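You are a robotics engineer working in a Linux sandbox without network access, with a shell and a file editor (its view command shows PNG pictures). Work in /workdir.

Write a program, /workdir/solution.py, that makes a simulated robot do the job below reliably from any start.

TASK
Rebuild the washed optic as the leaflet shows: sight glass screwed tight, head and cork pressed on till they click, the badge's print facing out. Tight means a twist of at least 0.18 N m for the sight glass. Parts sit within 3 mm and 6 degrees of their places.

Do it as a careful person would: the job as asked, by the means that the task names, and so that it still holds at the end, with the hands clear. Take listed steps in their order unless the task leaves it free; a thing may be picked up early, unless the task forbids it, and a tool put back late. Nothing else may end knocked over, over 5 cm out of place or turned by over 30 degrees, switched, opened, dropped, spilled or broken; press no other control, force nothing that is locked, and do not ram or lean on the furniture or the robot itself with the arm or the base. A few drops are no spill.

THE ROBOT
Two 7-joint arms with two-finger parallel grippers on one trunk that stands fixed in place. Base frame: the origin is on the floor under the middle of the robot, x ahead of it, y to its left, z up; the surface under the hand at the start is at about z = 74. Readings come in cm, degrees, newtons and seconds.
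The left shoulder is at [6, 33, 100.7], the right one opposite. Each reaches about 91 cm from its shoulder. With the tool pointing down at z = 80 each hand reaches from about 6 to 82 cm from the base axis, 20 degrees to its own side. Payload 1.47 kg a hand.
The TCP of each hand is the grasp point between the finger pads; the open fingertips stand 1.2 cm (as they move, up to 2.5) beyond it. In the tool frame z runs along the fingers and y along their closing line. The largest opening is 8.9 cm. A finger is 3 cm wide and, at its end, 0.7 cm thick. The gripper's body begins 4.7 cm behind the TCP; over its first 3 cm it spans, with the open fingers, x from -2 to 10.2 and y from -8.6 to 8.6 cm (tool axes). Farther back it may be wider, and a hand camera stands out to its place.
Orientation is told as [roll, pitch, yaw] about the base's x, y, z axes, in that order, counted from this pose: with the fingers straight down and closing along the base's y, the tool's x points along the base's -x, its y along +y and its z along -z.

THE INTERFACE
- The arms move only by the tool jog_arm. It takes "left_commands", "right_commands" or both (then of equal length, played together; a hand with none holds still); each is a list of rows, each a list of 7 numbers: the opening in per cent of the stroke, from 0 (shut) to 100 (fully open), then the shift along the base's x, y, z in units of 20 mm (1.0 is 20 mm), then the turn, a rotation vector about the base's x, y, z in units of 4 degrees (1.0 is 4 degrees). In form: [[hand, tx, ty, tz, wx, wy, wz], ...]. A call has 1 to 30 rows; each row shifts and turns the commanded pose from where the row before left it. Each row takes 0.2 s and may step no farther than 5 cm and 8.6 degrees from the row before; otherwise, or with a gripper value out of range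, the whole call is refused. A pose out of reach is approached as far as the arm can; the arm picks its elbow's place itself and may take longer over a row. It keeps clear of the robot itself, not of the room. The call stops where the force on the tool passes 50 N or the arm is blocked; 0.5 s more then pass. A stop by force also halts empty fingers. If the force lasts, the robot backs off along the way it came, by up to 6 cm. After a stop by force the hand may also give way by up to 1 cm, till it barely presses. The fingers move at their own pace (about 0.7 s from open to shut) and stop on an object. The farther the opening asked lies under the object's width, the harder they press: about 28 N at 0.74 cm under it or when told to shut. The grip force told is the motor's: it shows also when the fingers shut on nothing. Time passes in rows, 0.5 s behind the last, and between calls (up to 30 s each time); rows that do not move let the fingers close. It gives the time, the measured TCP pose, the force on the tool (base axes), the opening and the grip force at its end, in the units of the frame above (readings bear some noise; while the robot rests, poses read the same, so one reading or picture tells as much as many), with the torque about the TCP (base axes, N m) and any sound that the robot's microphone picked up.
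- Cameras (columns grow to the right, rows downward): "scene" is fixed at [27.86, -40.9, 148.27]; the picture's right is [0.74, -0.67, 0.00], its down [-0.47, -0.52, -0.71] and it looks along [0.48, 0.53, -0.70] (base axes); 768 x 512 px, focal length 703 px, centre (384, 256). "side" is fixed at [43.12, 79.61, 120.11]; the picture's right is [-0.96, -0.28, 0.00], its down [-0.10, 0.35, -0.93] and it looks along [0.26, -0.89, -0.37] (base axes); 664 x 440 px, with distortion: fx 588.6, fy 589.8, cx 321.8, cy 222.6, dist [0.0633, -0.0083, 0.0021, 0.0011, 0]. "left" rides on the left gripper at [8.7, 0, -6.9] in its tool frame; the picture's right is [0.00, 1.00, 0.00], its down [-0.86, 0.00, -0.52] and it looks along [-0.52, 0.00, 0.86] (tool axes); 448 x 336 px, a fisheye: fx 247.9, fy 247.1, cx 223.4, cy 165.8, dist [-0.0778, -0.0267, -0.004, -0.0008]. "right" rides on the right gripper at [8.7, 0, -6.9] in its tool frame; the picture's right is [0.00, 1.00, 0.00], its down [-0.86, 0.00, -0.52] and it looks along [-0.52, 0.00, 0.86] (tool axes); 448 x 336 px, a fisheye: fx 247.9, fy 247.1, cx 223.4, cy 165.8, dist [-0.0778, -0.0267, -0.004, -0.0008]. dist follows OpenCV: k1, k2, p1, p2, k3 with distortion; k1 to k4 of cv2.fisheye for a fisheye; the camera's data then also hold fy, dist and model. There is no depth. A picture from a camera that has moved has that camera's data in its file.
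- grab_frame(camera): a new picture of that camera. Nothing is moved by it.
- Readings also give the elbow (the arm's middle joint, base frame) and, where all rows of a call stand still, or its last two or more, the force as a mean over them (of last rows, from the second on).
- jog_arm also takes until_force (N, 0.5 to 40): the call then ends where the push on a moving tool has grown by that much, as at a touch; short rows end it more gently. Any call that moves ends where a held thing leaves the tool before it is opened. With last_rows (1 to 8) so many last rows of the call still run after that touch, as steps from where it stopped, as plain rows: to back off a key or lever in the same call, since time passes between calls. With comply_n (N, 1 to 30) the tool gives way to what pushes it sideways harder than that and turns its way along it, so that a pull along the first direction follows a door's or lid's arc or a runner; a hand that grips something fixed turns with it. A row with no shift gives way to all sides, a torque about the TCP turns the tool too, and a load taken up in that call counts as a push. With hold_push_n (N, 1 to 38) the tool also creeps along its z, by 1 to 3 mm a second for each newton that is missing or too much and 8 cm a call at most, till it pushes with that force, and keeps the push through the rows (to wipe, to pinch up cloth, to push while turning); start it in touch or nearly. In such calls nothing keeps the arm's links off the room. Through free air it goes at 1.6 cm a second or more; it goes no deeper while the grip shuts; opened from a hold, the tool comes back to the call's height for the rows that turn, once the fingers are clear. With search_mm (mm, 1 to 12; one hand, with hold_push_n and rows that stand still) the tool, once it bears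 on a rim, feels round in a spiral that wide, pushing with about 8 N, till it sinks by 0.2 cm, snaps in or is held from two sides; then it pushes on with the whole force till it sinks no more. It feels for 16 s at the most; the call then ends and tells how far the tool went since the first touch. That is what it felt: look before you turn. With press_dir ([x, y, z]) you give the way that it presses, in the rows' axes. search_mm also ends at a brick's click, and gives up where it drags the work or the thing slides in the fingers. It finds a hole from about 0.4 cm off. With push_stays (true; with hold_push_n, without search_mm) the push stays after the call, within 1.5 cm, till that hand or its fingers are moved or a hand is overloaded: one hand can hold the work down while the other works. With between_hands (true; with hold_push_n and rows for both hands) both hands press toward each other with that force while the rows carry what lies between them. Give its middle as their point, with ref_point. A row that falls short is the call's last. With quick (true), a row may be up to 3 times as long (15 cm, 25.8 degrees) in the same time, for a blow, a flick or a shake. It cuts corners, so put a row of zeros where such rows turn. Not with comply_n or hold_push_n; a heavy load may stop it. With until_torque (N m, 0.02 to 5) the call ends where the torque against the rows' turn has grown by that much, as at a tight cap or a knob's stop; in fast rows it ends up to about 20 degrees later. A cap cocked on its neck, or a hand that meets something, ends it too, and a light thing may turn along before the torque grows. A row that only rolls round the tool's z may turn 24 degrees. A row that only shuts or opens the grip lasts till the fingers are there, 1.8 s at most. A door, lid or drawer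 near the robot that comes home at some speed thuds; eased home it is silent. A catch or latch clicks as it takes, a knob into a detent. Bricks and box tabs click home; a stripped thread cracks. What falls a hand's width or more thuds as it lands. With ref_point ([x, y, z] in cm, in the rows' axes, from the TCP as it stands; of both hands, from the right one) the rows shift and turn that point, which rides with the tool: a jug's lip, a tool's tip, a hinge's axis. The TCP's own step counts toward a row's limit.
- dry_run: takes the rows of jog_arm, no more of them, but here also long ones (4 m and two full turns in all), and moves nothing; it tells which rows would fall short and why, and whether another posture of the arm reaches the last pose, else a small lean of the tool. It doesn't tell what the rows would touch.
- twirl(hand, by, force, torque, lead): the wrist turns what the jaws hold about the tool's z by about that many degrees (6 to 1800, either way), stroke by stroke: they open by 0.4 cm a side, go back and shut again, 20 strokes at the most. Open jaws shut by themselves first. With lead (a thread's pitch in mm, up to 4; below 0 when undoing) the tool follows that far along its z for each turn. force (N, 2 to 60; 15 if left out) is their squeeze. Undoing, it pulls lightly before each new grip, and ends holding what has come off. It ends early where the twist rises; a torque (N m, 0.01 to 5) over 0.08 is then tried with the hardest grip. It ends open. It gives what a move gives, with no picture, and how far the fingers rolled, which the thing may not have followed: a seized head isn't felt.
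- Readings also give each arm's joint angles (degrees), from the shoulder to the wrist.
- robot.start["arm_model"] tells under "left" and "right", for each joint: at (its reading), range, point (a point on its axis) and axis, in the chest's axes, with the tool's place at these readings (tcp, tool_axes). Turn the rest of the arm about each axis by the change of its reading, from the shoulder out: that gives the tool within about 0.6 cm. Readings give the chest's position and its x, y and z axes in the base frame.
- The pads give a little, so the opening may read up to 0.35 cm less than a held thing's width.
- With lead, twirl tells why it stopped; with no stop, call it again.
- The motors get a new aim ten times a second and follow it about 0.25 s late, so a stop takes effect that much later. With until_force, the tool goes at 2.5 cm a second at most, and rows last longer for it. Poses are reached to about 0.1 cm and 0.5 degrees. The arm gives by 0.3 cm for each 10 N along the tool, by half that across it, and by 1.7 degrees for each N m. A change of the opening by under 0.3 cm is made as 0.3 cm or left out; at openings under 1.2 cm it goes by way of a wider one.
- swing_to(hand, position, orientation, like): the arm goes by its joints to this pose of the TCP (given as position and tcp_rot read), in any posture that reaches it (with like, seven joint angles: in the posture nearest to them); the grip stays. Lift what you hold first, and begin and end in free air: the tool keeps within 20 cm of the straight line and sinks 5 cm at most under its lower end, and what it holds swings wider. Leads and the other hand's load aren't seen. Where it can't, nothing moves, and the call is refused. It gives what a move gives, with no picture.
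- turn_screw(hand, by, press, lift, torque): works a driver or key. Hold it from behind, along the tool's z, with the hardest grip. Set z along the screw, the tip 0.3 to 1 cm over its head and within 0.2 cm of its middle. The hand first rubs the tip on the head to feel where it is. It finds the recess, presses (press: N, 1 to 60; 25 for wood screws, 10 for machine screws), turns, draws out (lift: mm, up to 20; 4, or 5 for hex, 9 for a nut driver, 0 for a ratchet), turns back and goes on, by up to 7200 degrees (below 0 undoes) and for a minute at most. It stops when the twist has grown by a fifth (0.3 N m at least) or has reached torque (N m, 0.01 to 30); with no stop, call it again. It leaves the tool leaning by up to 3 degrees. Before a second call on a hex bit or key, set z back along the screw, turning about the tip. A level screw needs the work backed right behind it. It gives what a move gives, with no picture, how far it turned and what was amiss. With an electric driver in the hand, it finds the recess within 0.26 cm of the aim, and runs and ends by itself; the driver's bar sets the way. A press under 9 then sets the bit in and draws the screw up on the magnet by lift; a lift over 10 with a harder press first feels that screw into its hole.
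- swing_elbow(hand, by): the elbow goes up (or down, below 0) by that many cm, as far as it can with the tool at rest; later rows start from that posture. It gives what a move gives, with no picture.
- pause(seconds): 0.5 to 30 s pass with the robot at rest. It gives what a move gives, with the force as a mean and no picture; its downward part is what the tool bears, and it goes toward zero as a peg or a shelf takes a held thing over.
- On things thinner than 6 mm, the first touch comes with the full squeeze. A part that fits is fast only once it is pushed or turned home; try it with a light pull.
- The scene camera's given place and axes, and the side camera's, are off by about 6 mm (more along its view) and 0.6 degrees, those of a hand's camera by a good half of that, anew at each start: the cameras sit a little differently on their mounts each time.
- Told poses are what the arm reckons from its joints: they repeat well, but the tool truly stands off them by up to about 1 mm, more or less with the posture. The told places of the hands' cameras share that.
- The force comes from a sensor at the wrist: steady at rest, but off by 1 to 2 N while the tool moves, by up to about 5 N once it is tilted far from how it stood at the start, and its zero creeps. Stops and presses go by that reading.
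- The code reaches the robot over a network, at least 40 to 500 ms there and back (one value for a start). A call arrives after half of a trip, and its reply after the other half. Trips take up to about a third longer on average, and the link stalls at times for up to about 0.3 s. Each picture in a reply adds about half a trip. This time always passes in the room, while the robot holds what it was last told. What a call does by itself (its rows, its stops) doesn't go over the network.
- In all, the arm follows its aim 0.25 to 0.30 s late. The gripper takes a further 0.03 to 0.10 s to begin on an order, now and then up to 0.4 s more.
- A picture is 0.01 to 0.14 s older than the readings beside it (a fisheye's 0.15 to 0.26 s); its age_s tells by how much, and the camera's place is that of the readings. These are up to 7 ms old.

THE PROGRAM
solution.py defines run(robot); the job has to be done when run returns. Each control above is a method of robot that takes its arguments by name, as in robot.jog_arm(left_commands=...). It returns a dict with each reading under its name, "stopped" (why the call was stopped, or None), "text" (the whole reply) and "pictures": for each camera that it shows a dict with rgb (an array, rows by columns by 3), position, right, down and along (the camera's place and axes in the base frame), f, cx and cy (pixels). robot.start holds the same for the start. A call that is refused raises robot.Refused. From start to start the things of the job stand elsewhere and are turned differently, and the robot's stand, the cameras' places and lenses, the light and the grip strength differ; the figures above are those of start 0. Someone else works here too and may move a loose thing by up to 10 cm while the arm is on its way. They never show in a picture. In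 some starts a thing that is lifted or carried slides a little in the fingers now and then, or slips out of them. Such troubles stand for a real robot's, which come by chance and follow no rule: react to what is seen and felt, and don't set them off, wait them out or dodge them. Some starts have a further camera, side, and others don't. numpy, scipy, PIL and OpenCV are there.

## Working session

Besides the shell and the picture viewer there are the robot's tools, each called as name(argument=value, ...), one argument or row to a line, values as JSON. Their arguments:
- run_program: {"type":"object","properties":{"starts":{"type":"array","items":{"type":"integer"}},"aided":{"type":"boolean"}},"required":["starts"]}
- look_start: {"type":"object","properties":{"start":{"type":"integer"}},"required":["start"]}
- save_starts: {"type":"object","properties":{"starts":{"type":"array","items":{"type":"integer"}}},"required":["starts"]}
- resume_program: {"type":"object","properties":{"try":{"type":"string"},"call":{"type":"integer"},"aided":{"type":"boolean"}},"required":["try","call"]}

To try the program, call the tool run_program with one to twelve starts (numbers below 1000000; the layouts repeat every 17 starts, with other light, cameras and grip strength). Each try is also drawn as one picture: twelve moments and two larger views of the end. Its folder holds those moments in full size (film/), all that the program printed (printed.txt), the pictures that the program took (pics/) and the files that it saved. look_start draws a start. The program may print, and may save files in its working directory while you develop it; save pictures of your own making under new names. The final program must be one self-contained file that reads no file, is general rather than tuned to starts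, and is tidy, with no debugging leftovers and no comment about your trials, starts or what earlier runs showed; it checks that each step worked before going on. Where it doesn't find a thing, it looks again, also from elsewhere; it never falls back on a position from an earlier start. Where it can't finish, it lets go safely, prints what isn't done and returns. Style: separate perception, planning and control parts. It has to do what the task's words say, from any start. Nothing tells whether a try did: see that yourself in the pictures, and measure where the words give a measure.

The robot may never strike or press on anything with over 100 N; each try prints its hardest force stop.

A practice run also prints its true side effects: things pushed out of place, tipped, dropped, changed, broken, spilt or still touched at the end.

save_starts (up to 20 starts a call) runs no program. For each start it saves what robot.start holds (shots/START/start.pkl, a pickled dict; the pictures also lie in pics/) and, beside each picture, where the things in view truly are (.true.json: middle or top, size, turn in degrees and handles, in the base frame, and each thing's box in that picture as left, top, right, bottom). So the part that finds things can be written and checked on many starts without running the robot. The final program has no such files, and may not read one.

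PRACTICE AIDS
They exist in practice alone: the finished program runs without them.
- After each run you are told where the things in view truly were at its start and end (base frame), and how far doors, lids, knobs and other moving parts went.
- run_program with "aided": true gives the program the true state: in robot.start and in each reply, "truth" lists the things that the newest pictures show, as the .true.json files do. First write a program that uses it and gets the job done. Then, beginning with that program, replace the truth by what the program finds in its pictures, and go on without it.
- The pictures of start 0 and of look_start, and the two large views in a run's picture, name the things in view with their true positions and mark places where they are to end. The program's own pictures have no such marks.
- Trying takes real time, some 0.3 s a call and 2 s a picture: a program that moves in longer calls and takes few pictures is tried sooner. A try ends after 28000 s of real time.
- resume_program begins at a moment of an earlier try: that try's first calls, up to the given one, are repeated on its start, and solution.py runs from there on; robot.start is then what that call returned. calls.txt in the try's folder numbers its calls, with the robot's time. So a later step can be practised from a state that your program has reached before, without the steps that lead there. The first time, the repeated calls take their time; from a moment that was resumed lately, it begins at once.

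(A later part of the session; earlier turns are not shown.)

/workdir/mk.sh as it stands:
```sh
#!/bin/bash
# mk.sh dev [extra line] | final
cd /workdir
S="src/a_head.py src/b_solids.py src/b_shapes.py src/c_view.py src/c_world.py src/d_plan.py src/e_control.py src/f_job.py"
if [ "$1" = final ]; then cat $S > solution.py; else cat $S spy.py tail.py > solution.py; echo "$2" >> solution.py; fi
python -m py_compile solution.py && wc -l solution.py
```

```bash
cd /workdir && cat src/c_world.py src/d_plan.py
```

```text
def locate(views, body, hiders=(), ground="bar", spread=(0.5, 0.5, 0.0, 0.0, 0.0, 0.0)):
    """Fit a body to the views by its shifts and turns that have a spread; give (likeness, body)."""
    free = np.eye(6)[:, np.nonzero(spread)[0]]
    placed = lambda values: body.moved(*np.split(free @ values, 2))
    values = refine(views, lambda values: (placed(values), None), spread @ free, hiders, ground)
    return likeness(views, placed(values), hiders, ground), placed(values)


def best_of(found, least):
    """The most likely body of these (likeness, body), if it is likely enough."""
    score, body = max(found, key=lambda pair: pair[0], default=(0.0, None))
    return body if score > least else None


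BAR_LEVEL = 74.0
BAR_MIDDLE, BAR_HALF = (62.0, 0.0), (28.0, 40.0)  # the stretch of the bar that the arms can work on
MOUNT_SPREAD = (0.35, 0.35, 0.35, 0.4, 0.4, 0.4)
CLUTTER_HEIGHT = 24.0  # taken for what no camera sees over


def bar_grid(cell, z):
    spans = (np.arange(middle - half - 4.0, middle + half + 4.0, cell)
             for middle, half in zip(BAR_MIDDLE, BAR_HALF))
    return np.stack(np.meshgrid(*spans, [z], indexing="ij"), axis=-1)[:, :, 0]


def find_tasters(views, level):
    """The clear tasting glasses, known by the thin dark circles of their lips."""
    cell = 0.15
    points = bar_grid(cell, level + TASTER_HEIGHT)
    radii = np.hypot(*np.mgrid[-22:23, -22:23]) * cell

    def around(layer, radius):
        circle = np.float32(np.abs(radii - radius) < 0.13)
        return cv2.filter2D(layer, -1, circle / circle.sum())

    score, count = 0.0, 0.5
    for view in views:
        lines = view.sample(view.lines(), points)
        score += around(lines, TASTER_RADIUS) - np.maximum(around(lines, TASTER_RADIUS - 0.7),
                                                           around(lines, TASTER_RADIUS + 0.7))
        count += around(view.sample(1.0, points), TASTER_RADIUS)
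    score /= count
    lips = points[(score == ndimage.maximum_filter(score, size=25)) & (score > 0.2)]
    return [Body((rod(TASTER_RADIUS, 0.0, TASTER_HEIGHT, "pane"),), at_height(lip, level)) for lip in lips]


def carve(views, level):
    """The tops of whatever stands on the bar: a place is free above where the bar is seen past it."""
    tops = bar_grid(0.7, level + CLUTTER_HEIGHT).reshape(-1, 3)
    for view in views:
        bare = view.bare()
        for z in level + np.arange(CLUTTER_HEIGHT):
            higher = np.flatnonzero(tops[:, 2] > z)
            tops[higher[view.sample(bare, tops[higher] * [1, 1, 0] + z * UP) > 0.5], 2] = z
    return tops[tops[:, 2] > level]


class Scene:
    """What is known of the stand, the tray, the parts and all else on the bar."""

    def __init__(self):
        self.level = BAR_LEVEL
        self.stand = self.tray = None
        self.loose, self.fitted = {}, []
        self.clutter = np.zeros((0, 3))

    def seat(self, part):
        return Body(part.shape, self.stand.to_base(part.seat), self.stand.matrix)

    def nest(self, part):
        return Body(part.shape, self.tray.to_base(part.nest), self.tray.matrix)

    def at_seat(self, part):
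        return part in self.loose and np.allclose(self.loose[part].position, self.seat(part).position)

    def fixtures(self):
        return [body for body in (self.stand, self.tray) if body] + [self.seat(part) for part in self.fitted]

    def bodies(self, but=None):
        return self.fixtures() + [body for part, body in self.loose.items() if part is not but]

    def obstacles(self, but=None):
        """Points on the tops of all things but this part."""
        return np.vstack([self.clutter, *(body.skin() for body in self.bodies(but))])

    def top(self, but=None):
        """The height above which things can be carried across."""
        return max(self.level + 10.0, *(body.corners()[:, 2].max() for body in self.bodies(but)))

    def ground(self, body):
        """The paint that shows behind a body."""
        if body.position[2] < self.level + 0.25:
            return "bar"
        return "grey" if level_distance(body.position, self.stand.position) < 6.0 else "shaded board"

    def on_bar(self, shape, yaw=0.0):
        return Body(shape, at_height(BAR_MIDDLE, self.level), turned(yaw * UP))

    def find_fixture(self, views, shape, sure):
        """The stand or the tray, however it is turned, or None."""
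        found = []
        for yaw in sorted(range(-165, 181, 15), key=abs):
            found += scan(views, self.on_bar(shape, yaw), BAR_HALF, self.fixtures(), tile=8.0)[:1]
            if best_of(found, sure):
                break
        return best_of(found, 0.8 * sure)

    def centre_stand(self, views):
        """Place the stand and a camera's mount roughly: in views from all round, the mount's error cancels."""
        found = [best_of(scan([view], self.stand, (2.0, 2.0)), 0.0) or self.stand for view in views]
        self.stand = replace(self.stand, position=np.mean([body.position for body in found], axis=0))
        views[0].lens.mount[:3] += np.mean([(self.stand.position - body.position) @ view.told_axes
                                            for view, body in zip(views, found)], axis=0)

    def calibrate(self, views, spread):
        """Fit the mount of one camera together with the stand's x, y and yaw."""
        stand, mount = self.stand, views[0].lens.mount
        placed = lambda values: stand.moved(at_height(values, 0.0), values[2] * UP)
        values = refine(views, lambda values: (placed(values), mount + values[3:]),
                        [*np.maximum(spread, 0.001), *MOUNT_SPREAD], blurs=(3.0, 1.5, 0.0))
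        self.stand, views[0].lens.mount = placed(values), mount + values[3:]

    def seen_level(self, view):
        """The height of the bar, if the camera sits at its told height on the hand."""
        return self.level - (view.frame()[0] - view.told_place)[2]

    def set_level(self, level, view):
        """Take the height of the bar as felt: pictures cannot tell it from that of the camera."""
        rise = (level - self.level) * UP
        view.lens.mount[:3] += rise @ view.told_axes
        self.stand, self.tray, self.level = self.stand.moved(rise), self.tray.moved(rise), level

    def read_tray(self, views):
        """Fit the tray closely, and see which way the badge's print faces in it."""
        tray = replace(self.tray, shape=FULL_TRAY)
        tray = best_of(scan(views, tray, (2.0, 2.0), [self.stand]), 0.0) or tray
        _, tray = locate(views, tray, [self.stand], spread=(0.7, 0.7, 0.0, 0.0, 0.0, 4.0))
        self.tray = replace(tray, shape=TRAY)
        self.loose.update((part, self.nest(part)) for part in PARTS if part.nest)
        self.loose[BADGE] = max((self.nest(BADGE).moved(turn=yaw * UP) for yaw in (0.0, 180.0)),
                                key=lambda badge: likeness(views, badge, [self.tray], "shaded board"))

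    def find_standing(self, views, parts):
        """Share out the places on the bar that look like these parts among them; give those found."""
        options = [[(score, body) for score, body in
                    scan(views, self.on_bar(part.shape), BAR_HALF, self.fixtures(), tile=8.0)[:4]
                    if score > 0.45] + [(0.0, None)] for part in parts]
        apart = lambda choice: all(level_distance(a.position, b.position) > 2.0
                                   for (_, a), (_, b) in combinations(choice, 2) if a and b)
        best = max(filter(apart, product(*options)), key=lambda choice: sum(score for score, _ in choice))
        found = {part: body for part, (_, body) in zip(parts, best) if body}
        self.loose.update(found)
        return list(found)

    def map_clutter(self, views):
        """Note all that stands about, apart from the things whose shapes are known."""
        tops = carve(views, self.level)
        known = cKDTree(np.vstack([body.skin() for body in self.bodies()])[:, :2])
        tops = tops[known.query(tops[:, :2])[0] > 1.5]
        self.clutter = np.vstack([tops, *(taster.skin() for taster in find_tasters(views, self.level))])

    def spot(self, views, part, reach):
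        """The part as close views show it within reach of its last place, or None."""
        last, hiders = self.loose[part], self.fixtures()
        ground = self.ground(last)
        others = [body for other, body in self.loose.items() if other is not part]
        for _, body in scan(views, last, (reach, reach), hiders, ground, tile=4.0)[:3]:
            if any(level_distance(body.position, other.position) < 1.5 for other in others):
                continue
            if part is SPRING:  # its glinting wire has no steady edges
                body = last if level_distance(body.position, last.position) < 0.5 else body
                score = likeness(views, body, hiders, ground)
            else:
                score, body = locate(views, body, hiders, ground)
            if score > part.loose_like:
                return body
        return None

    def spot_ring(self, views, reach):
        """The ring, lying flat or askew on anything within reach of its last place, or None."""
        last = self.loose[RING].position
        best = lambda bodies, reach: sorted(
            (pair for body in bodies for pair in scan(views, body, (reach, reach), (), "shaded board")[:1]),
            key=lambda pair: -pair[0])[:3]
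        levels = self.level + np.arange(0.0, RIM + 0.6, 0.75)
        flat = best_of(best((Body(RING.shape, at_height(last, level)) for level in levels), reach), 0.2)
        if flat is None:
            return None
        guesses = [flat] + [flat.moved(turn=20.0 * heading(way)) for way in range(0, 360, 45)]
        fits = [locate(views, body, self.fixtures(), self.ground(body), (0.5, 0.5, 0.5, 12.0, 12.0, 0.0))
                for _, body in best(guesses, 1.0)]
        return best_of(fits, RING.loose_like)

# --------------------------------------------------------------------------
# Planning
# --------------------------------------------------------------------------

TIP = 2.44  # how far the fingertips stand beyond the TCP, unless the hand is wide open
ROLLS = range(15, 331, 15)  # of the wrist, from its stop
ELBOW_UP = (-20.0, -20.0, -15.0, 120.0, -10.0, 85.0, -150.0)


@dataclass(frozen=True)
class Pose:
    """A pose of the TCP: fingers down, turned by yaw, then leant by a level rotation vector."""
    position: np.ndarray
    yaw: float = 0.0
    tilt: np.ndarray = field(default_factory=lambda: np.zeros(3))

    @property
    def matrix(self):
        return turned(self.tilt) @ turned(self.yaw * UP) @ np.diag([-1.0, 1.0, -1.0])

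    def at(self, position):
        return replace(self, position=np.array(position, float))

    def raised(self, by):
        return self.at(self.position + by * UP)

    def to_base(self, points):
        return self.position + np.asarray(points) @ self.matrix.T

    def to_tool(self, points):
        return (np.asarray(points) - self.position) @ self.matrix

    def angle_to(self, other):
        return np.hypot(self.yaw - other.yaw, np.linalg.norm(self.tilt - other.tilt))

    def towards(self, other, share):
        mix = lambda a, b: a + share * (b - a)
        return Pose(mix(self.position, other.position), mix(self.yaw, other.yaw),
                    mix(self.tilt, other.tilt))


def leaning(direction, degrees):
    """The tilt that points the fingers this much towards a level direction."""
    return degrees * np.cross(heading(direction), UP)


def straight_steps(start, goal, step):
    """Equal steps of (shift, turn). A turn too small for the arm to make is left out."""
    angle = start.angle_to(goal)
    if angle < 0.6:
        goal = start.at(goal.position)
    count = int(max(1, np.ceil(np.linalg.norm(goal.position - start.position) / step),
                    np.ceil(angle / 7.0)))
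    poses = [start.towards(goal, k / count) for k in range(count + 1)]
    return [(b.position - a.position,
             Rotation.from_matrix(b.matrix @ a.matrix.T).as_rotvec(degrees=True))
            for a, b in zip(poses, poses[1:])]


class Reach:
    """What one arm reaches with its elbow up, worked out from the robot's arm model."""

    def __init__(self, start, side):
        model = start["arm_model"][side]
        points = np.array(model["point"])
        shoulder, elbow, wrist = points[1], points[3], points[5]
        hand = np.array(model["tcp"]) - wrist
        self.sign = 1.0 if side == "left" else -1.0
        self.shoulder = np.array(start["chest position"]) + shoulder @ np.array(start["chest axes"])
        self.length = np.linalg.norm(elbow - shoulder) + np.linalg.norm(wrist - elbow)
        self.hand_length = abs(hand @ model["axis"][6])
        self.hand_offset = np.sqrt(hand @ hand - self.hand_length ** 2)
        self.lamps_from, self.under_lamps = np.inf, np.inf

    def mind_lamps(self, stand):
        """Lamps hang low behind the stand: there the TCP stays down, or the wrist leans back."""
        self.lamps_from, self.under_lamps = stand.position[0] + 3.0, stand.position[2] + 15.0

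    def spare(self, pose):
        """How much farther the arm could stretch at this pose."""
        axis = pose.matrix[:, 2]
        span = pose.position - self.hand_length * axis - self.shoulder
        across = np.linalg.norm(np.cross(span, axis))
        return self.length - np.hypot(span @ axis, across - self.hand_offset)

    def allows(self, pose, spare=1.2):
        wrist = pose.to_base([0.0, 0.0, -self.hand_length])
        return self.spare(pose) >= spare and (pose.position[2] <= self.under_lamps or wrist[0] < self.lamps_from)

    def outward(self, position):
        return bearing(position - self.shoulder)

    def roll(self, position, yaw):
        """How far the wrist is rolled from its stop at this yaw."""
        return (self.sign * (yaw - self.outward(position)) + 3.0) % 360.0 - 3.0

    def yaw(self, position, roll):
        return self.outward(position) + self.sign * roll

    def unwound(self, position, yaw):
        """This yaw, counted within the one full turn that the wrist can make here."""
        return self.yaw(position, self.roll(position, yaw))

    def upright(self, position):
        """The pose with the fingers down and as little yaw as the wrist allows."""
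        return Pose(np.array(position, float), self.sign * max(0.0, self.sign * self.yaw(position, ROLLS[0])))

    def within_reach(self, pose, direction=None, spare=1.2):
        """This pose, leant outwards (or in this direction) as much as it takes to get there."""
        direction = self.outward(pose.position) if direction is None else direction
        for lean in range(0, 60, 2):
            leant = replace(pose, tilt=pose.tilt + leaning(direction, lean))
            if self.allows(leant, spare):
                return leant
        raise Trouble(f"{np.round(pose.position, 1)} is out of reach")

    def parking(self):
        return Pose(self.shoulder + [20.0, 20.0 * self.sign, 7.0], 65.0 * self.sign)

    def ready(self):
        return Pose(self.shoulder + [32.0, -13.0 * self.sign, 2.0])

    def lookouts(self, turn):
        """Poses from which the hand's camera takes in this side of the bar."""
        poses = [self.upright(self.shoulder + [ahead, self.sign * across, 0.0])
                 for ahead, across in ((39.0, -8.0), (42.0, -25.0), (42.0, -43.0))]
        return [replace(pose, yaw=pose.yaw + self.sign * turn) for pose in poses]

    def climb(self, pose, height):
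        """The corners of the way straight up (or down) from a pose to this height."""
        if abs(height - pose.position[2]) < 0.3:
            return []
        end = self.within_reach(pose.at(at_height(pose.position, height)))
        if pose.position[2] + 1.0 < self.under_lamps < height and end.angle_to(pose) > 0:
            return [end.at(at_height(end.position, self.under_lamps)), end]
        return [end]

    def route(self, start, goal, height):
        """The corners of a way from start to goal that crosses over at this height."""
        if level_distance(start.position, goal.position) < 0.5 and start.angle_to(goal) < 3.0:
            return []
        return self.climb(start, height) + self.climb(goal, height)[::-1]


def columns(tops, near, floor):
    """Points up the things whose tops these are, within a hand's size of a place."""
    tops = tops[np.linalg.norm(tops[:, :2] - near[:2], axis=1) < 20.0]
    points = np.vstack([tops - drop * UP for drop in np.arange(0.0, CLUTTER_HEIGHT, 1.5)])
    return points[points[:, 2] > floor]


def room_for(pose, opening, points):
    return Body((*gripper(opening), CAMERA), pose.position, pose.matrix).distance(points)


def clearest(poses, opening, tops):
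    """Of these poses, listed by preference, the one that leaves the hand most room."""
    if not poses:
        raise Trouble("a part is out of reach")
    points = columns(tops, poses[0].position, poses[0].position[2] - 5.0)
    merits = [min(room_for(pose, opening, points), 3.0) - 0.03 * rank - 0.06 * np.linalg.norm(pose.tilt)
              for rank, pose in enumerate(poses)]
    return poses[int(np.argmax(merits))]


def viewpoint(reach, point, turn, opening, tops):
    """A pose with the TCP at this point, or as far above it as the hand needs, and the camera turned round it."""
    points = columns(tops, point, point[2] - 5.0)
    for rise in range(12):
        pose = reach.upright(point + rise * UP)
        pose = reach.within_reach(replace(pose, yaw=pose.yaw + reach.sign * turn))
        if room_for(pose, opening, points) > 1.5:
            break
    return pose


def grasps(reach, part, body):
    """The poses in which the fingers can take an upright part. They lean only about their closing line."""
    place = body.position + part.hold * UP
    yaws = [reach.upright(place).yaw] + [reach.yaw(place, roll) for roll in ROLLS]
    if part is BADGE:
        yaws = [reach.unwound(place, body.yaw)]
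    poses = []
    for yaw in yaws:
        way = yaw if heading(yaw) @ heading(reach.outward(place)) > 0 else yaw + 180.0
        leant = (Pose(place - 2.0 * np.sin(np.radians(lean)) * heading(way), yaw, leaning(way, lean))
                 for lean in range(0, 42, 2))
        poses += [pose for pose in leant if reach.allows(pose.raised(3.0), spare=1.0)][:1]
    return poses


def ring_grasps(reach, ring):
    """The poses that take the ring across its outside, square to its plane and with the pads level."""
    middle = ring.to_base([0.0, 0.0, 0.25])
    if ring.lean < 5.0:
        poses = [reach.upright(middle)] + [Pose(middle, reach.yaw(middle, roll)) for roll in ROLLS]
    else:
        rolls = sorted(reach.roll(middle, bearing(ring.axis) + turn) for turn in (0.0, 180.0))
        poses = [Pose(middle, reach.yaw(middle, np.clip(roll, ROLLS[0], ROLLS[-1])), tilt_of(ring.axis))
                 for roll in rolls if ROLLS[0] - 8.0 < roll < ROLLS[-1] + 8.0]
    poses = [reach.within_reach(pose.raised(RING.hold), spare=0.7) for pose in poses]
    return [pose.at(middle - (RING.hold - 0.25) * pose.matrix[:, 2]) for pose in poses]


def free_place(reaches, tops, level):
    """The place on the bar with most room around it that these arms reach with the fingers down."""
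    places = [np.array([x, y, level]) for x in (42.0, 45.0, 48.0) for y in np.arange(-16.0, 17.0, 4.0)]
    places = [place for place in places if all(reach.allows(Pose(place + 12.0 * UP)) for reach in reaches)]
    room = cKDTree(tops[:, :2]).query(np.array(places)[:, :2])[0]
    return places[int(np.argmax(np.minimum(room, 12.0) + 0.02 * np.array(places)[:, 0]))]


def hold_of(grasp, body):
    """How the hand stands to the foot of a part that it grips; the pads centre it between them."""
    offset, across = grasp.position - body.position, grasp.matrix[:, 1]
    return grasp.at(offset - (offset @ across) * across)


def carrying(hold, foot, yaw):
    """The pose, at this yaw, in which a part held so stands upright with its foot at this place."""
    turn = turned((yaw - hold.yaw) * UP)
    return Pose(foot + turn @ hold.position, yaw, turn @ hold.tilt)


class Aim:
    """Where about its expected place an opening lies, learnt from the places where a part was blocked.

    Spread and play are told along the pads, where a part's place in the hand is less sure, and across them.
    In a mouth that is a funnel of this slope, a part sinks the deeper the nearer it is to the middle.
    """
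    SPREAD, CELL, SCATTER = np.array([0.09, 0.06]), 0.02, 0.04

    def __init__(self, yaw, play, funnel):
        self.turn, self.play, self.funnel = turned(yaw * UP)[:, :2], np.array(play), funnel
        span = np.arange(-0.7, 0.7, self.CELL)
        self.offsets = np.stack(np.meshgrid(span, span, indexing="ij"), axis=-1)
        self.odds = (1.0 + np.sum((self.offsets / self.SPREAD) ** 2, axis=-1) / 4.0) ** -3
        self.drift, self.depths = np.zeros(2), []

    def best(self):
        odds = self.odds
        if self.depths:
            odds = odds * (1.0 + np.var(self.depths, axis=0) / self.SCATTER ** 2) ** -len(self.depths)
        odds = ndimage.gaussian_filter(odds, np.hypot(0.6 * self.play, self.SCATTER) / self.CELL, mode="constant")
        return self.turn @ (self.offsets.reshape(-1, 2)[np.argmax(odds)] - self.drift)

    def blocked(self, aimed, landed):
        self.drift += 0.3 * ((landed - aimed) @ self.turn - self.drift)
        miss = np.abs(self.offsets - landed @ self.turn)
        self.odds *= 1.0 - 0.95 / (1.0 + (miss / self.play).max(axis=-1) ** 6)
        self.depths.append(self.funnel * np.linalg.norm(miss, axis=-1).clip(max=0.3) - landed[2])
```

```bash
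cd /workdir && cat src/e_control.py; cat spy.py tail.py lg.sh ed.py
```

```text
# --------------------------------------------------------------------------
# Control
# --------------------------------------------------------------------------

class Arm:
    """One arm with its gripper. Every move starts from the measured pose."""

    def __init__(self, robot, side):
        self.robot, self.side = robot, side
        self.reach = Reach(robot.start, side)
        self.lens = None
        self.opening = STROKE
        self.read(robot.start)

    def read(self, reply):
        value = lambda name: np.array(reply[f"{self.side}_{name}"], float)
        matrix = Rotation.from_euler("xyz", value("tcp_rot"), degrees=True).as_matrix()
        tilt = tilt_of(matrix[:, 2])
        position = value("position")
        yaw = self.reach.unwound(position, bearing((turned(-tilt) @ matrix)[:, 0]))
        self.pose = Pose(position, yaw, tilt)
        self.force = value("force")
        self.width, self.grip_force = float(value("width")), float(value("grasp_force"))
        self.stopped = reply["stopped"]
        self.clicked = any(line.startswith("heard") and ("snap" in line or "click" in line)
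                           for line in reply["text"].splitlines())
        return reply

    @property
    def position(self):
        return self.pose.position

    def holds(self, part):
        return abs(self.width - part.width) < 0.35 and self.grip_force > 1.0

    def look(self):
        picture = self.robot.grab_frame(camera=self.side)["pictures"][self.side]
        self.lens = self.lens or Lens(picture)
        return View(picture, self.lens, self.pose, self.width)

    def jog(self, steps, **options):
        """Run steps of (shift, turn) in one call."""
        hand = 100.0 * min(self.opening, STROKE) / STROKE
        rows = [[hand, *map(float, np.divide(shift, 2.0)), *map(float, np.divide(turn, 4.0))]
                for shift, turn in steps]
        return self.read(self.robot.jog_arm(**{f"{self.side}_commands": rows}, **options))

    def shift(self, vector, step=1.0, **options):
        """Go straight by this vector, in rows of at most this length."""
        count = int(np.clip(np.ceil(np.linalg.norm(vector) / step), 1, 30))
        return self.jog([(np.divide(vector, count), np.zeros(3))] * count, **options)

    def feel(self, vector, step=0.15, force=2.5):
        """Go by this vector until the tool meets something; tell whether it did."""
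        calls = int(np.ceil(np.linalg.norm(vector) / step / 30))
        for _ in range(calls):
            self.shift(np.divide(vector, calls), step, until_force=force)
            if self.stopped:
                return True
        return False

    def move(self, goal, step=3.0, tolerance=0.25):
        """Go straight to this pose through free air, and make sure of getting there."""
        for _ in range(4):
            steps = straight_steps(self.pose, goal, step)
            for first in range(0, len(steps), 30):
                self.jog(steps[first:first + 30])
                if self.stopped and "left the tool" in self.stopped:
                    raise Mishap("a part has left the fingers")
                if self.stopped:
                    raise Trouble(f"the {self.side} arm was stopped: {self.stopped}")
            miss, angle = np.linalg.norm(self.position - goal.position), self.pose.angle_to(goal)
            if miss < tolerance and angle < 1.0:
                break
        if miss > 0.8 or angle > 4.0:
            raise Trouble(f"the {self.side} arm falls short of {np.round(goal.position, 1)}")

    def rise(self, by):
        """Go straight up by this much, or as far as there is room."""
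        heights = [z for z in np.arange(by, 0.5, -0.5) if self.reach.allows(self.pose.raised(z), spare=0.0)]
        if heights:
            self.shift(heights[0] * UP)

    def press(self, hardest):
        """Push down until something clicks, and ease off again; tell whether it clicked.

        The arm gives aslant under the load, so the push is steered to keep the side force at zero.
        """
        tilt, free = self.pose.tilt, self.force
        slant = -0.18 * heading(self.reach.outward(self.position))

        def push(by):
            side = at_height(self.force - free, 0.0)
            slant[:] += 0.02 * np.sign(by) * side
            self.jog([((by * (slant - UP) + 0.025 * side) / 4, (tilt - self.pose.tilt) / 4)] * 4)
            return self.force[2] - free[2]

        for _ in range(20):
            load = push(0.4)
            clicked = self.clicked
            if clicked or self.stopped or load > hardest:
                break
        for _ in range(8):
            if load > 2.0:
                load = push(-min(0.6, 0.06 * load))
        return clicked

    def search(self, width):
        """Feel round in a spiral this wide until the held thing sinks into an opening."""
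        self.jog([(np.zeros(3), np.zeros(3))] * 3, hold_push_n=5.0, search_mm=10.0 * width)

    def grip(self, opening):
        self.opening = opening
        self.jog([(np.zeros(3), np.zeros(3))])
        return self.width

    def twirl(self, degrees, torque, lead):
        """Screw in what is between the jaws; tell whether it came up to the torque."""
        self.read(self.robot.twirl(hand=self.side, by=degrees, force=20.0, torque=torque, lead=lead))
        self.opening = self.width
        return "torque asked for" in (self.stopped or "")

    def unfold(self):
        """Swing to the parking place, elbow up, from where the whole bar is in reach."""
        park = self.reach.parking()
        self.read(self.robot.swing_to(hand=self.side, position=park.position.tolist(),
                                      orientation=[0.0, 0.0, park.yaw], like=list(ELBOW_UP)))

    def travel(self, goal, height):
        """Go up to this height, across, and down to the goal."""
        for pose in self.reach.route(self.pose, goal, height):
            self.move(pose, tolerance=0.6)
        self.move(goal)

import pickle as _pk, builtins as _bi, traceback as _tb
class Spy:
    """dev only: logs every call"""
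    def __init__(s,r):
        s._r=r;s.start=r.start;s.Refused=r.Refused;s.f=open('calls.log','w');s.k=0;s.t=0
    def note(s,*a): s.f.write('# '+' '.join(map(str,a))+'\n');s.f.flush()
    def __getattr__(s,name):
        def call(**k):
            s.k+=1
            d=getattr(s._r,name)(**k);side=k.get('hand') or ('right' if 'right_commands' in k else 'left')
            a={x:y for x,y in k.items() if not x.endswith('commands')}
            rows=k.get(side+'_commands')
            if rows: a=f"{len(rows)}r g{rows[-1][0]*.089:.2f} d{np.round(np.sum(rows,0)[1:4]*2,2).tolist()} t{np.round(np.sum(rows,0)[4:]*4,1).tolist()} {a or ''}"
            ex=[l[:110] for l in d['text'].split('\n') if not l.startswith(('left','right','chest','time','truth'))]
            ex=[l[:22] if 'changed by as much' in l else l for l in ex]
            o=''
            if side+'_position' in d: s.t=d['time_s'];o=f"{d[side+'_position']} {d[side+'_tcp_rot']} F{d[side+'_force']} w{d[side+'_width']} g{d[side+'_grasp_force']}"
            s.f.write(f"{s.k} {s.t:.0f}s {side[0]} {name[:4]} {a} -> {o} {ex if ex and name!='grab_frame' else ''}\n".replace(', ',','));s.f.flush()
            return d
        return call

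# ---- dev only
import pickle,traceback,builtins,time
np.set_printoptions(precision=2,suppress=True)
NM={RING:'sealing ring',SPINDLE:'valve spindle',SPRING:'coil spring',GLASS:'sight glass',HEAD:'optic head',CORK:'cork sleeve',BADGE:'measure badge'}
HH={RING:.25,SPINDLE:3.8,SPRING:1.5,GLASS:2.1,HEAD:2.2,CORK:1.2,BADGE:1.7}
class D: n=0;T={};last={};tag='survey';rob=None;job=None;log=open('log.txt','w');stop=None;flags=[]
def note(*a):
    D.rob.note(*a);D.log.write(f'{D.rob.t:.0f} '+' '.join(map(str,a))+'\n');D.log.flush()
def print(*a): note('PRINT',*a);D.flags.append(' '.join(map(str,a)))
def _up(d):
    t=d.get('truth') or []
    if isinstance(t,dict):t=t['things']
    D.last={x['name']:x for x in t};D.T.update(D.last)
def _snap(self,tag):
    d=self.robot.grab_frame(camera=self.side);_up(d);p=d['pictures'][self.side];self.lens=self.lens or Lens(p)
    pickle.dump(dict(pic=p,p=self.position,R=self.pose.matrix,w=self.width,truth=d.get('truth'),tag=tag,cam=self.side,mount=self.lens.mount),open(f'l{D.n:03d}_{tag}.pkl','wb'));D.n+=1
    return p
def _look(self):
    import sys
    f=sys._getframe(1);names=[]
    while f and len(names)<3:names.append(f.f_code.co_name);f=f.f_back
    nm=[n for n in names if n not in('look_about','w')][0]
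    return View(_snap(self,D.tag+'_'+nm),self.lens,self.pose,self.width)
Arm.look=_look
def err(part,body):
    t=D.T.get(NM[part])
    if t and body: return (body.to_base([0,0,HH[part]])-t['centre'],'tilt',t['tilt'],round(body.lean,1))
    return (body and body.position,)
def wrap(cls,name,after=None,before=None):
    f=getattr(cls,name)
    def w(*a,**k):
        if before:before(*a,**k)
        r=f(*a,**k)
        if after:after(r,*a,**k)
        return r
    setattr(cls,name,w)
def inhand(j,part,tag):
    if not D.T:return
    arm=j.at_work;_snap(arm,D.tag+'_'+tag);t=D.last.get(NM[part])
    if not t:note('  inhand',tag,'not seen');return
    o=arm.pose.to_tool(t['centre'])-j.hold.to_tool(HH[part]*UP);big=np.abs(o).max()>.3 and part is not RING
    note('  inhand',tag,o,'tilt',t['tilt'],'w',arm.width,'g',arm.grip_force,'SLID' if big else '')
    if big:D.flags.append(f'SLID {part.name} {o}')
def _fit(j,p,s):
    if D.stop is p: raise Trouble('dev stop')
    D.tag=p.name.split()[-1];note('STEP',p.name)
wrap(Job,'fit',before=_fit)
wrap(Scene,'spot',lambda r,s,v,p,reach:note('  spot',reach,*err(p,r),r and round(likeness(v,r,s.fixtures(),s.ground(r)),2)))
wrap(Scene,'spot_ring',lambda r,s,v,reach:note('  ring',reach,*err(RING,r),r and round(likeness(v,r,s.fixtures(),s.ground(r)),2)))
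def _prep(r,j):
    s=j.scene;t=D.T.get('coil spring');C=np.array(t['centre'])-[2.2,12,3.7] if t else 0
    note('stand',s.stand.position,'err',s.stand.position-C,round(s.stand.yaw,2),'tray',round(s.tray.yaw,2),j.builder.side,'mount',j.builder.lens.mount)
wrap(Job,'prepare',_prep)
wrap(Job,'take',lambda r,j,a,p:(note('  took',a.side,'yaw',round(j.hold.yaw),'lean',round(np.linalg.norm(j.hold.tilt)),j.hold.position),inhand(j,p,'lift')))
wrap(Job,'over_seat',lambda r,j,ab:inhand(j,j.held,'over'))
wrap(Aim,'blocked',lambda r,a,o,l:(note('  blocked',o[:2],l),D.flags.append('tap'+D.tag)))
wrap(Scene,'read_tray',lambda r,s,v:note('  nests',*[err(p,s.loose[p])[0] for p in (SPINDLE,SPRING,BADGE)]))
wrap(Arm,'press',lambda r,a,h:note('  press',r,a.position[2]))
wrap(Arm,'search',lambda r,a,h:(note('  search',a.position[2]),D.flags.append('search')))
wrap(Job,'touch_top',lambda r,j,p,o:note('  top',p.name[-5:],round(r,2)))
wrap(Arm,'twirl',lambda r,a,*x:note('  twirl',r,a.position[2],a.stopped))
def _seen(r,j,p):
    t=D.last.get(NM[p]);note('  seated',r,D.like,t and (np.array(t['centre'])-j.scene.seat(p).to_base([0,0,HH[p]]),t['tilt']))
wrap(Job,'seen_seated',_seen)
_lk=likeness
def likeness(*a,**k):
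    r=_lk(*a,**k);D.like=round(r,2);return r
_run=run
def run(robot):
    D.rob=Spy(robot);_up(robot.start)
    try:_run(D.rob)
    except Exception as e: note(traceback.format_exc());D.flags.append(repr(e))
    builtins.print(f'{D.rob.t:.0f}s taps',{f[3:]:D.flags.count(f) for f in D.flags if f[:3]=='tap'},[f for f in D.flags if f[:3]!='tap'])
#!/bin/bash
# lg.sh run start... : compact log
r=$1; shift
for s in "$@"; do echo "== $s"; grep -v "STEP\|seated True\|inhand lift\|twirl False" runs/${r}_start$s/log.txt | sed 's/tilt \([0-9]*\) 0.0/t\1/; s/  */ /g; s/the twist at the wrist rose to the //; s/Once more: //' | cut -c1-200 | awk '{$1="";print}' | tr '\n' '|' ; echo; done
W='src/c_world.py';P='src/d_plan.py';J='src/f_job.py';C='src/e_control.py';V='src/c_view.py';S='src/b_shapes.py';B='src/b_solids.py';H='src/a_head.py';T='tail.py'
def sub(f,a,b):
    s=open(f).read();assert s.count(a)==1,(f,a,s.count(a));open(f,'w').write(s.replace(a,b))
def between(f,a,b,new):
    """replace from the start of a up to (not including) b"""
    s=open(f).read();assert s.count(a)==1,(f,a,s.count(a));i=s.index(a);j=s.index(b,i+1) if b else len(s);open(f,'w').write(s[:i]+new+s[j:])
```

```bash
cd /workdir && ./mk.sh dev
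```

```text
1626 solution.py
```

run_program(
  starts=[35,36,37,38,39,40,41,42],
  aided=true,
)

```text
start 35: the program ran to its end; ended at 680 s after 329 calls; force stops 0; side effects: none; picture: runs/028_start35/film.png
truly, at the start (base frame, cm): sealing ring middle [64.2, 19.6, 77.1], turned 115.0 degrees; valve spindle middle [69.5, 15.0, 78.3], turned 90.0 degrees; coil spring middle [63.7, 15.0, 77.7], turned 90.0 degrees; measure badge middle [69.5, 20.6, 76.2], turned -90.0 degrees; sight glass middle [53.0, 0.8, 76.1], turned 68.0 degrees; optic head middle [73.2, 5.1, 76.2], turned 42.0 degrees; cork sleeve middle [58.4, -5.8, 75.2], turned 101.0 degrees; thumb nut middle [62.0, 60.0, 91.2], turned -90.0 degrees; top cover middle [62.0, 55.0, 90.5], turned -90.0 degrees; thumb nut middle [62.0, 50.0, 91.2], turned -90.0 degrees; steel barrel middle [62.0, 55.0, 83.7], turned -90.0 degrees; piston middle [62.0, 55.0, 87.6], turned -90.0 degrees; tasting glass middle [58.0, -25.5, 77.5], turned 90.0 degrees; valve cage middle [62.0, 55.0, 78.7], turned -90.0 degrees
truly, at the end (base frame, cm): sealing ring middle [61.5, 3.0, 81.8], turned 167.0 degrees; valve spindle middle [61.5, 3.0, 82.1], turned 90.0 degrees; coil spring middle [61.5, 3.0, 83.5], turned 90.0 degrees; measure badge middle [56.9, 3.0, 81.7], turned -91.0 degrees; sight glass middle [61.5, 3.0, 84.1], turned 53.0 degrees; optic head middle [61.5, 3.0, 87.7], turned -55.0 degrees; cork sleeve middle [61.5, 3.0, 88.4], turned 18.0 degrees; thumb nut middle [62.0, 50.0, 91.2], turned -90.0 degrees; thumb nut middle [62.0, 60.0, 91.2], turned -90.0 degrees; top cover middle [62.0, 55.0, 90.5], turned -90.0 degrees; steel barrel middle [62.0, 55.0, 83.7],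 turned -90.0 degrees; piston middle [62.0, 55.0, 87.6], turned -90.0 degrees
680s taps {'cork': 1, 'badge': 1} ['The optic is rebuilt.']

start 36: the program ran to its end; ended at 616 s after 307 calls; force stops 0; side effects: none; picture: runs/028_start36/film.png
truly, at the start (base frame, cm): sealing ring middle [59.3, 20.7, 77.2], turned 83.0 degrees; valve spindle middle [64.5, 15.0, 78.3], turned 90.0 degrees; coil spring middle [58.7, 15.0, 77.7], turned 90.0 degrees; measure badge middle [64.5, 20.6, 76.2], turned -90.0 degrees; sight glass middle [47.0, -1.8, 76.1], turned -75.0 degrees; optic head middle [59.3, -10.9, 76.2], turned -157.0 degrees; cork sleeve middle [58.6, -5.2, 75.2], turned 92.0 degrees; thumb nut middle [57.0, 50.0, 91.2], turned -90.0 degrees; tasting glass middle [53.0, -25.5, 77.5], turned 90.0 degrees; top cover middle [57.0, 55.0, 90.5], turned -90.0 degrees; tasting glass middle [61.8, -25.5, 77.5], turned 90.0 degrees; thumb nut middle [57.0, 60.0, 91.2], turned -90.0 degrees; steel barrel middle [57.0, 55.0, 83.7], turned -90.0 degrees; piston middle [57.0, 55.0, 87.6], turned -90.0 degrees
truly, at the end (base frame, cm): sealing ring middle [56.4, 3.0, 81.8], turned -85.0 degrees; valve spindle middle [56.5, 3.0, 82.1], turned 90.0 degrees; coil spring middle [56.5, 3.0, 83.5], turned 90.0 degrees; measure badge middle [51.9, 3.0, 81.7], turned -90.0 degrees; sight glass middle [56.5, 3.0, 84.1], turned -96.0 degrees; optic head middle [56.5, 3.0, 87.7], turned 107.0 degrees; cork sleeve middle [56.5, 3.0, 88.4], turned 7.0 degrees; thumb nut middle [57.0, 50.0, 91.2], turned -90.0 degrees; thumb nut middle [57.0, 60.0, 91.2], turned -90.0 degrees; top cover middle [57.0, 55.0, 90.5], turned -90.0 degrees; steel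 barrel middle [57.0, 55.0, 83.7], turned -90.0 degrees; piston middle [57.0, 55.0, 87.6], turned -90.0 degrees; valve cage middle [57.0, 55.0, 78.7], turned -90.0 degrees; flight board middle [56.0, -50.0, 75.1], turned -90.0 degrees
616s taps {'cork': 4, 'badge': 1} ['The optic is rebuilt.']

start 37: the program ran to its end; ended at 849 s after 378 calls; force stops 0; side effects: none; picture: runs/028_start37/film.png
truly, at the start (base frame, cm): sealing ring middle [68.7, 20.8, 77.2], turned 90.0 degrees; valve spindle middle [74.5, 15.0, 78.3], turned 90.0 degrees; coil spring middle [68.7, 15.0, 77.7], turned 90.0 degrees; measure badge middle [74.5, 20.6, 76.2], turned -90.0 degrees; sight glass middle [60.4, -4.8, 76.1], turned 44.0 degrees; optic head middle [78.2, -1.0, 76.2], turned -165.0 degrees; cork sleeve middle [66.5, -13.8, 75.2], turned -28.0 degrees; tasting glass middle [63.0, -25.5, 77.5], turned 90.0 degrees; thumb nut middle [67.0, 50.0, 91.2], turned -90.0 degrees; tasting glass middle [71.8, -25.5, 77.5], turned 90.0 degrees; top cover middle [67.0, 55.0, 90.5], turned -90.0 degrees
truly, at the end (base frame, cm): sealing ring middle [66.5, 3.0, 81.8], turned 81.0 degrees; valve spindle middle [66.5, 3.0, 82.1], turned 90.0 degrees; coil spring middle [66.5, 3.0, 83.5], turned 90.0 degrees; measure badge middle [61.9, 3.0, 81.7], turned -90.0 degrees; sight glass middle [66.5, 3.0, 84.1], turned -16.0 degrees; optic head middle [66.5, 3.0, 87.7], turned 7.0 degrees; cork sleeve middle [66.5, 3.0, 88.4], turned -35.0 degrees; thumb nut middle [67.0, 50.0, 91.2], turned -90.0 degrees; thumb nut middle [67.0, 60.0, 91.2], turned -90.0 degrees; top cover middle [67.0, 55.0, 90.5], turned -90.0 degrees
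848s taps {'spindle': 4} ['The optic is rebuilt.']

start 38: the program ran to its end; ended at 716 s after 354 calls; force stops 0; side effects: none; picture: runs/028_start38/film.png
truly, at the start (base frame, cm): sealing ring middle [63.7, 10.8, 77.2], turned 90.0 degrees; valve spindle middle [69.5, 5.0, 78.3], turned 90.0 degrees; coil spring middle [63.7, 5.0, 77.7], turned 90.0 degrees; measure badge middle [69.5, 10.6, 76.2], turned -90.0 degrees; sight glass middle [54.3, -14.2, 76.1], turned 51.0 degrees; optic head middle [66.7, 17.8, 76.2], turned -55.0 degrees; cork sleeve middle [78.8, 1.0, 75.2], turned 121.0 degrees; tasting glass middle [58.0, -35.5, 77.5], turned 90.0 degrees; tasting glass middle [66.8, -35.5, 77.5], turned 90.0 degrees; thumb nut middle [62.0, 40.0, 91.2], turned -90.0 degrees
truly, at the end (base frame, cm): sealing ring middle [61.5, -7.0, 81.8], turned 90.0 degrees; valve spindle middle [61.5, -7.0, 82.1], turned 90.0 degrees; coil spring middle [61.5, -6.9, 83.5], turned 89.0 degrees; measure badge middle [56.9, -7.0, 81.7], turned -90.0 degrees; sight glass middle [61.5, -7.0, 84.1], turned -1.0 degrees; optic head middle [61.5, -7.0, 87.7], turned -66.0 degrees; cork sleeve middle [61.5, -7.0, 88.4], turned 130.0 degrees; top cover middle [62.0, 45.0, 90.5], turned -90.0 degrees; thumb nut middle [62.0, 40.0, 91.2], turned -90.0 degrees; steel barrel middle [62.0, 45.0, 83.7], turned -90.0 degrees
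716s taps {'spindle': 1, 'badge': 1} ['Once more: the head is not in the fingers.', 'Once more: the head has been moved.', 'The optic is rebuilt.']

start 39: the program ran to its end; ended at 578 s after 288 calls; force stops 0; side effects: none; picture: runs/028_start39/film.png
truly, at the start (base frame, cm): sealing ring middle [60.7, 21.1, 77.0], turned 96.0 degrees; valve spindle middle [64.5, 15.0, 78.3], turned 90.0 degrees; coil spring middle [58.7, 15.0, 77.7], turned 90.0 degrees; measure badge middle [64.5, 20.6, 76.2], turned -90.0 degrees; sight glass middle [45.6, 3.5, 76.1], turned 42.0 degrees; optic head middle [47.4, -7.4, 76.2], turned -39.0 degrees; cork sleeve middle [55.9, -10.7, 75.2], turned 59.0 degrees; thumb nut middle [57.0, 50.0, 91.2], turned -90.0 degrees; tasting glass middle [53.0, -25.5, 77.5], turned 90.0 degrees; top cover middle [57.0, 55.0, 90.5], turned -90.0 degrees; tasting glass middle [61.8, -25.5, 77.5], turned 90.0 degrees
truly, at the end (base frame, cm): sealing ring middle [56.5, 3.0, 81.8], turned 103.0 degrees; valve spindle middle [56.5, 3.0, 82.1], turned 90.0 degrees; coil spring middle [56.5, 3.0, 83.5], turned 90.0 degrees; measure badge middle [51.9, 3.0, 81.7], turned -91.0 degrees; sight glass middle [56.5, 3.0, 84.1], turned 42.0 degrees; optic head middle [56.5, 3.0, 87.7], turned -37.0 degrees; cork sleeve middle [56.5, 3.0, 88.4], turned 59.0 degrees; thumb nut middle [57.0, 50.0, 91.2], turned -90.0 degrees; thumb nut middle [57.0, 60.0, 91.2], turned -90.0 degrees; top cover middle [57.0, 55.0, 90.5], turned -90.0 degrees; steel barrel middle [57.0, 55.0, 83.7], turned -90.0 degrees; piston middle [57.0, 55.0, 87.6], turned -90.0 degrees; valve cage middle [57.0, 55.0, 78.7], turned -90.0 degrees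; flight board middle [56.0, -50.0, 75.1], turned -90.0 degrees
578s taps {'spindle': 1, 'cork': 4} ['The optic is rebuilt.']

start 40: the program ran to its end; ended at 768 s after 355 calls; force stops 0; side effects: none; picture: runs/028_start40/film.png
truly, at the start (base frame, cm): sealing ring middle [62.9, 25.4, 77.1], turned 96.0 degrees; valve spindle middle [69.5, 20.0, 78.3], turned 90.0 degrees; coil spring middle [63.7, 20.0, 77.7], turned 90.0 degrees; measure badge middle [69.5, 25.6, 76.2], turned -90.0 degrees; sight glass middle [50.4, 11.3, 76.1], turned -24.0 degrees; optic head middle [76.8, 28.2, 76.2], turned 33.0 degrees; cork sleeve middle [75.5, -0.5, 75.2], turned 165.0 degrees; thumb nut middle [62.0, 55.0, 91.2], turned -90.0 degrees; top cover middle [62.0, 60.0, 90.5], turned -90.0 degrees; steel barrel middle [62.0, 60.0, 83.7], turned -90.0 degrees; thumb nut middle [62.0, 65.0, 91.2], turned -90.0 degrees; piston middle [62.0, 60.0, 87.6], turned -90.0 degrees; valve cage middle [62.0, 60.0, 78.7], turned -90.0 degrees; tasting glass middle [58.0, -20.5, 77.5], turned 90.0 degrees; scrap tray middle [76.5, 41.0, 75.3], turned -90.0 degrees
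truly, at the end (base frame, cm): sealing ring middle [61.4, 8.0, 81.8], turned 75.0 degrees; valve spindle middle [61.5, 8.0, 82.1], turned 86.0 degrees; coil spring middle [61.5, 8.0, 83.5], turned 87.0 degrees; measure badge middle [56.9, 8.0, 81.7], turned -90.0 degrees; sight glass middle [61.5, 8.0, 84.1], turned -84.0 degrees; optic head middle [61.5, 8.0, 87.7], turned -34.0 degrees; cork sleeve middle [61.5, 8.0, 88.4], turned 165.0 degrees; thumb nut middle [62.0, 55.0, 91.2], turned -90.0 degrees; top cover middle [62.0, 60.0, 90.5], turned -90.0 degrees; thumb nut middle [62.0, 65.0, 91.2], turned -90.0 degrees; steel barrel middle [62.0, 60.0, 83.7], turned -90.0 degrees; piston middle [62.0, 60.0, 87.6], turned -90.0 degrees
768s taps {'badge': 1} ['Once more: the sight glass is not in the fingers.', 'Once more: the sight glass has been moved.', 'The optic is rebuilt.']

start 41: the program ran to its end; ended at 763 s after 404 calls; force stops 0; side effects: none; picture: runs/028_start41/film.png
truly, at the start (base frame, cm): sealing ring middle [64.2, 20.4, 77.2], turned 108.0 degrees; valve spindle middle [69.5, 15.0, 78.3], turned 90.0 degrees; coil spring middle [63.7, 15.0, 77.7], turned 90.0 degrees; measure badge middle [69.5, 20.6, 76.2], turned -90.0 degrees; sight glass middle [77.2, -1.9, 76.1], turned -85.0 degrees; optic head middle [66.6, -9.4, 76.2], turned 30.0 degrees; cork sleeve middle [67.1, -19.3, 75.2], turned 6.0 degrees; thumb nut middle [62.0, 50.0, 91.2], turned -90.0 degrees; top cover middle [62.0, 55.0, 90.5], turned -90.0 degrees; tasting glass middle [58.0, -25.5, 77.5], turned 90.0 degrees; steel barrel middle [62.0, 55.0, 83.7], turned -90.0 degrees; piston middle [62.0, 55.0, 87.6], turned -90.0 degrees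; thumb nut middle [62.0, 60.0, 91.2], turned -90.0 degrees; valve cage middle [62.0, 55.0, 78.7], turned -90.0 degrees; scrap tray middle [76.5, 36.0, 75.3], turned -90.0 degrees; tasting glass middle [66.8, -25.5, 77.5], turned 90.0 degrees
truly, at the end (base frame, cm): sealing ring middle [61.5, 3.1, 81.8], turned 152.0 degrees; valve spindle middle [61.5, 3.1, 82.1], turned 89.0 degrees; coil spring middle [61.5, 3.0, 83.5], turned 90.0 degrees; measure badge middle [56.9, 3.1, 81.7], turned -90.0 degrees; sight glass middle [61.5, 3.0, 84.1], turned -105.0 degrees; optic head middle [61.5, 3.0, 87.7], turned 34.0 degrees; cork sleeve middle [61.5, 3.0, 88.4], turned 99.0 degrees; thumb nut middle [62.0, 50.0, 91.2], turned -90.0 degrees; thumb nut middle [62.0, 60.0, 91.2], turned -90.0 degrees; top cover middle [62.0, 55.0, 90.5], turned -90.0 degrees; steel barrel middle [62.0, 55.0, 83.7], turned -90.0 degrees; piston middle [62.0, 55.0, 87.6], turned -90.0 degrees
763s taps {} ['The optic is rebuilt.']

start 42: the program ran to its end; ended at 595 s after 322 calls; force stops 0; side effects: none; picture: runs/028_start42/film.png
truly, at the start (base frame, cm): sealing ring middle [58.7, 6.8, 77.1], turned 79.0 degrees; valve spindle middle [64.5, 0.0, 78.3], turned 90.0 degrees; coil spring middle [58.7, 0.0, 77.7], turned 90.0 degrees; measure badge middle [64.5, 5.6, 76.2], turned -90.0 degrees; sight glass middle [67.8, -5.4, 76.1], turned 64.0 degrees; optic head middle [68.1, -15.6, 76.2], turned 18.0 degrees; cork sleeve middle [51.0, -3.4, 75.2], turned 94.0 degrees; tasting glass middle [53.0, -40.5, 77.5], turned 90.0 degrees; thumb nut middle [57.0, 35.0, 91.2], turned -90.0 degrees; top cover middle [57.0, 40.0, 90.5], turned -90.0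 degrees; tasting glass middle [61.8, -40.5, 77.5], turned 90.0 degrees; thumb nut middle [57.0, 45.0, 91.2], turned -90.0 degrees; steel barrel middle [57.0, 40.0, 83.7], turned -90.0 degrees; piston middle [57.0, 40.0, 87.6], turned -90.0 degrees; tasting glass middle [70.6, -40.5, 77.5], turned 90.0 degrees
truly, at the end (base frame, cm): sealing ring middle [56.5, -11.9, 81.8], turned 166.0 degrees; valve spindle middle [56.5, -11.9, 82.1], turned 91.0 degrees; coil spring middle [56.5, -12.0, 83.5], turned 90.0 degrees; measure badge middle [51.9, -12.0, 81.7], turned -90.0 degrees; sight glass middle [56.5, -12.0, 84.1], turned 95.0 degrees; optic head middle [56.5, -12.0, 87.7], turned 14.0 degrees; cork sleeve middle [56.5, -12.0, 88.4], turned 165.0 degrees; thumb nut middle [57.0, 45.0, 91.2], turned -90.0 degrees; top cover middle [57.0, 40.0, 90.5], turned -90.0 degrees; thumb nut middle [57.0, 35.0, 91.2], turned -90.0 degrees; steel barrel middle [57.0, 40.0, 83.7], turned -90.0 degrees; tasting glass middle [53.0, -40.5, 77.5], turned 90.0 degrees; valve cage middle [57.0, 40.0, 78.7], turned -90.0 degrees
595s taps {'badge': 1} ['Once more: the head is not in the fingers.', 'Once more: the head has been moved.', 'The optic is rebuilt.']
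```

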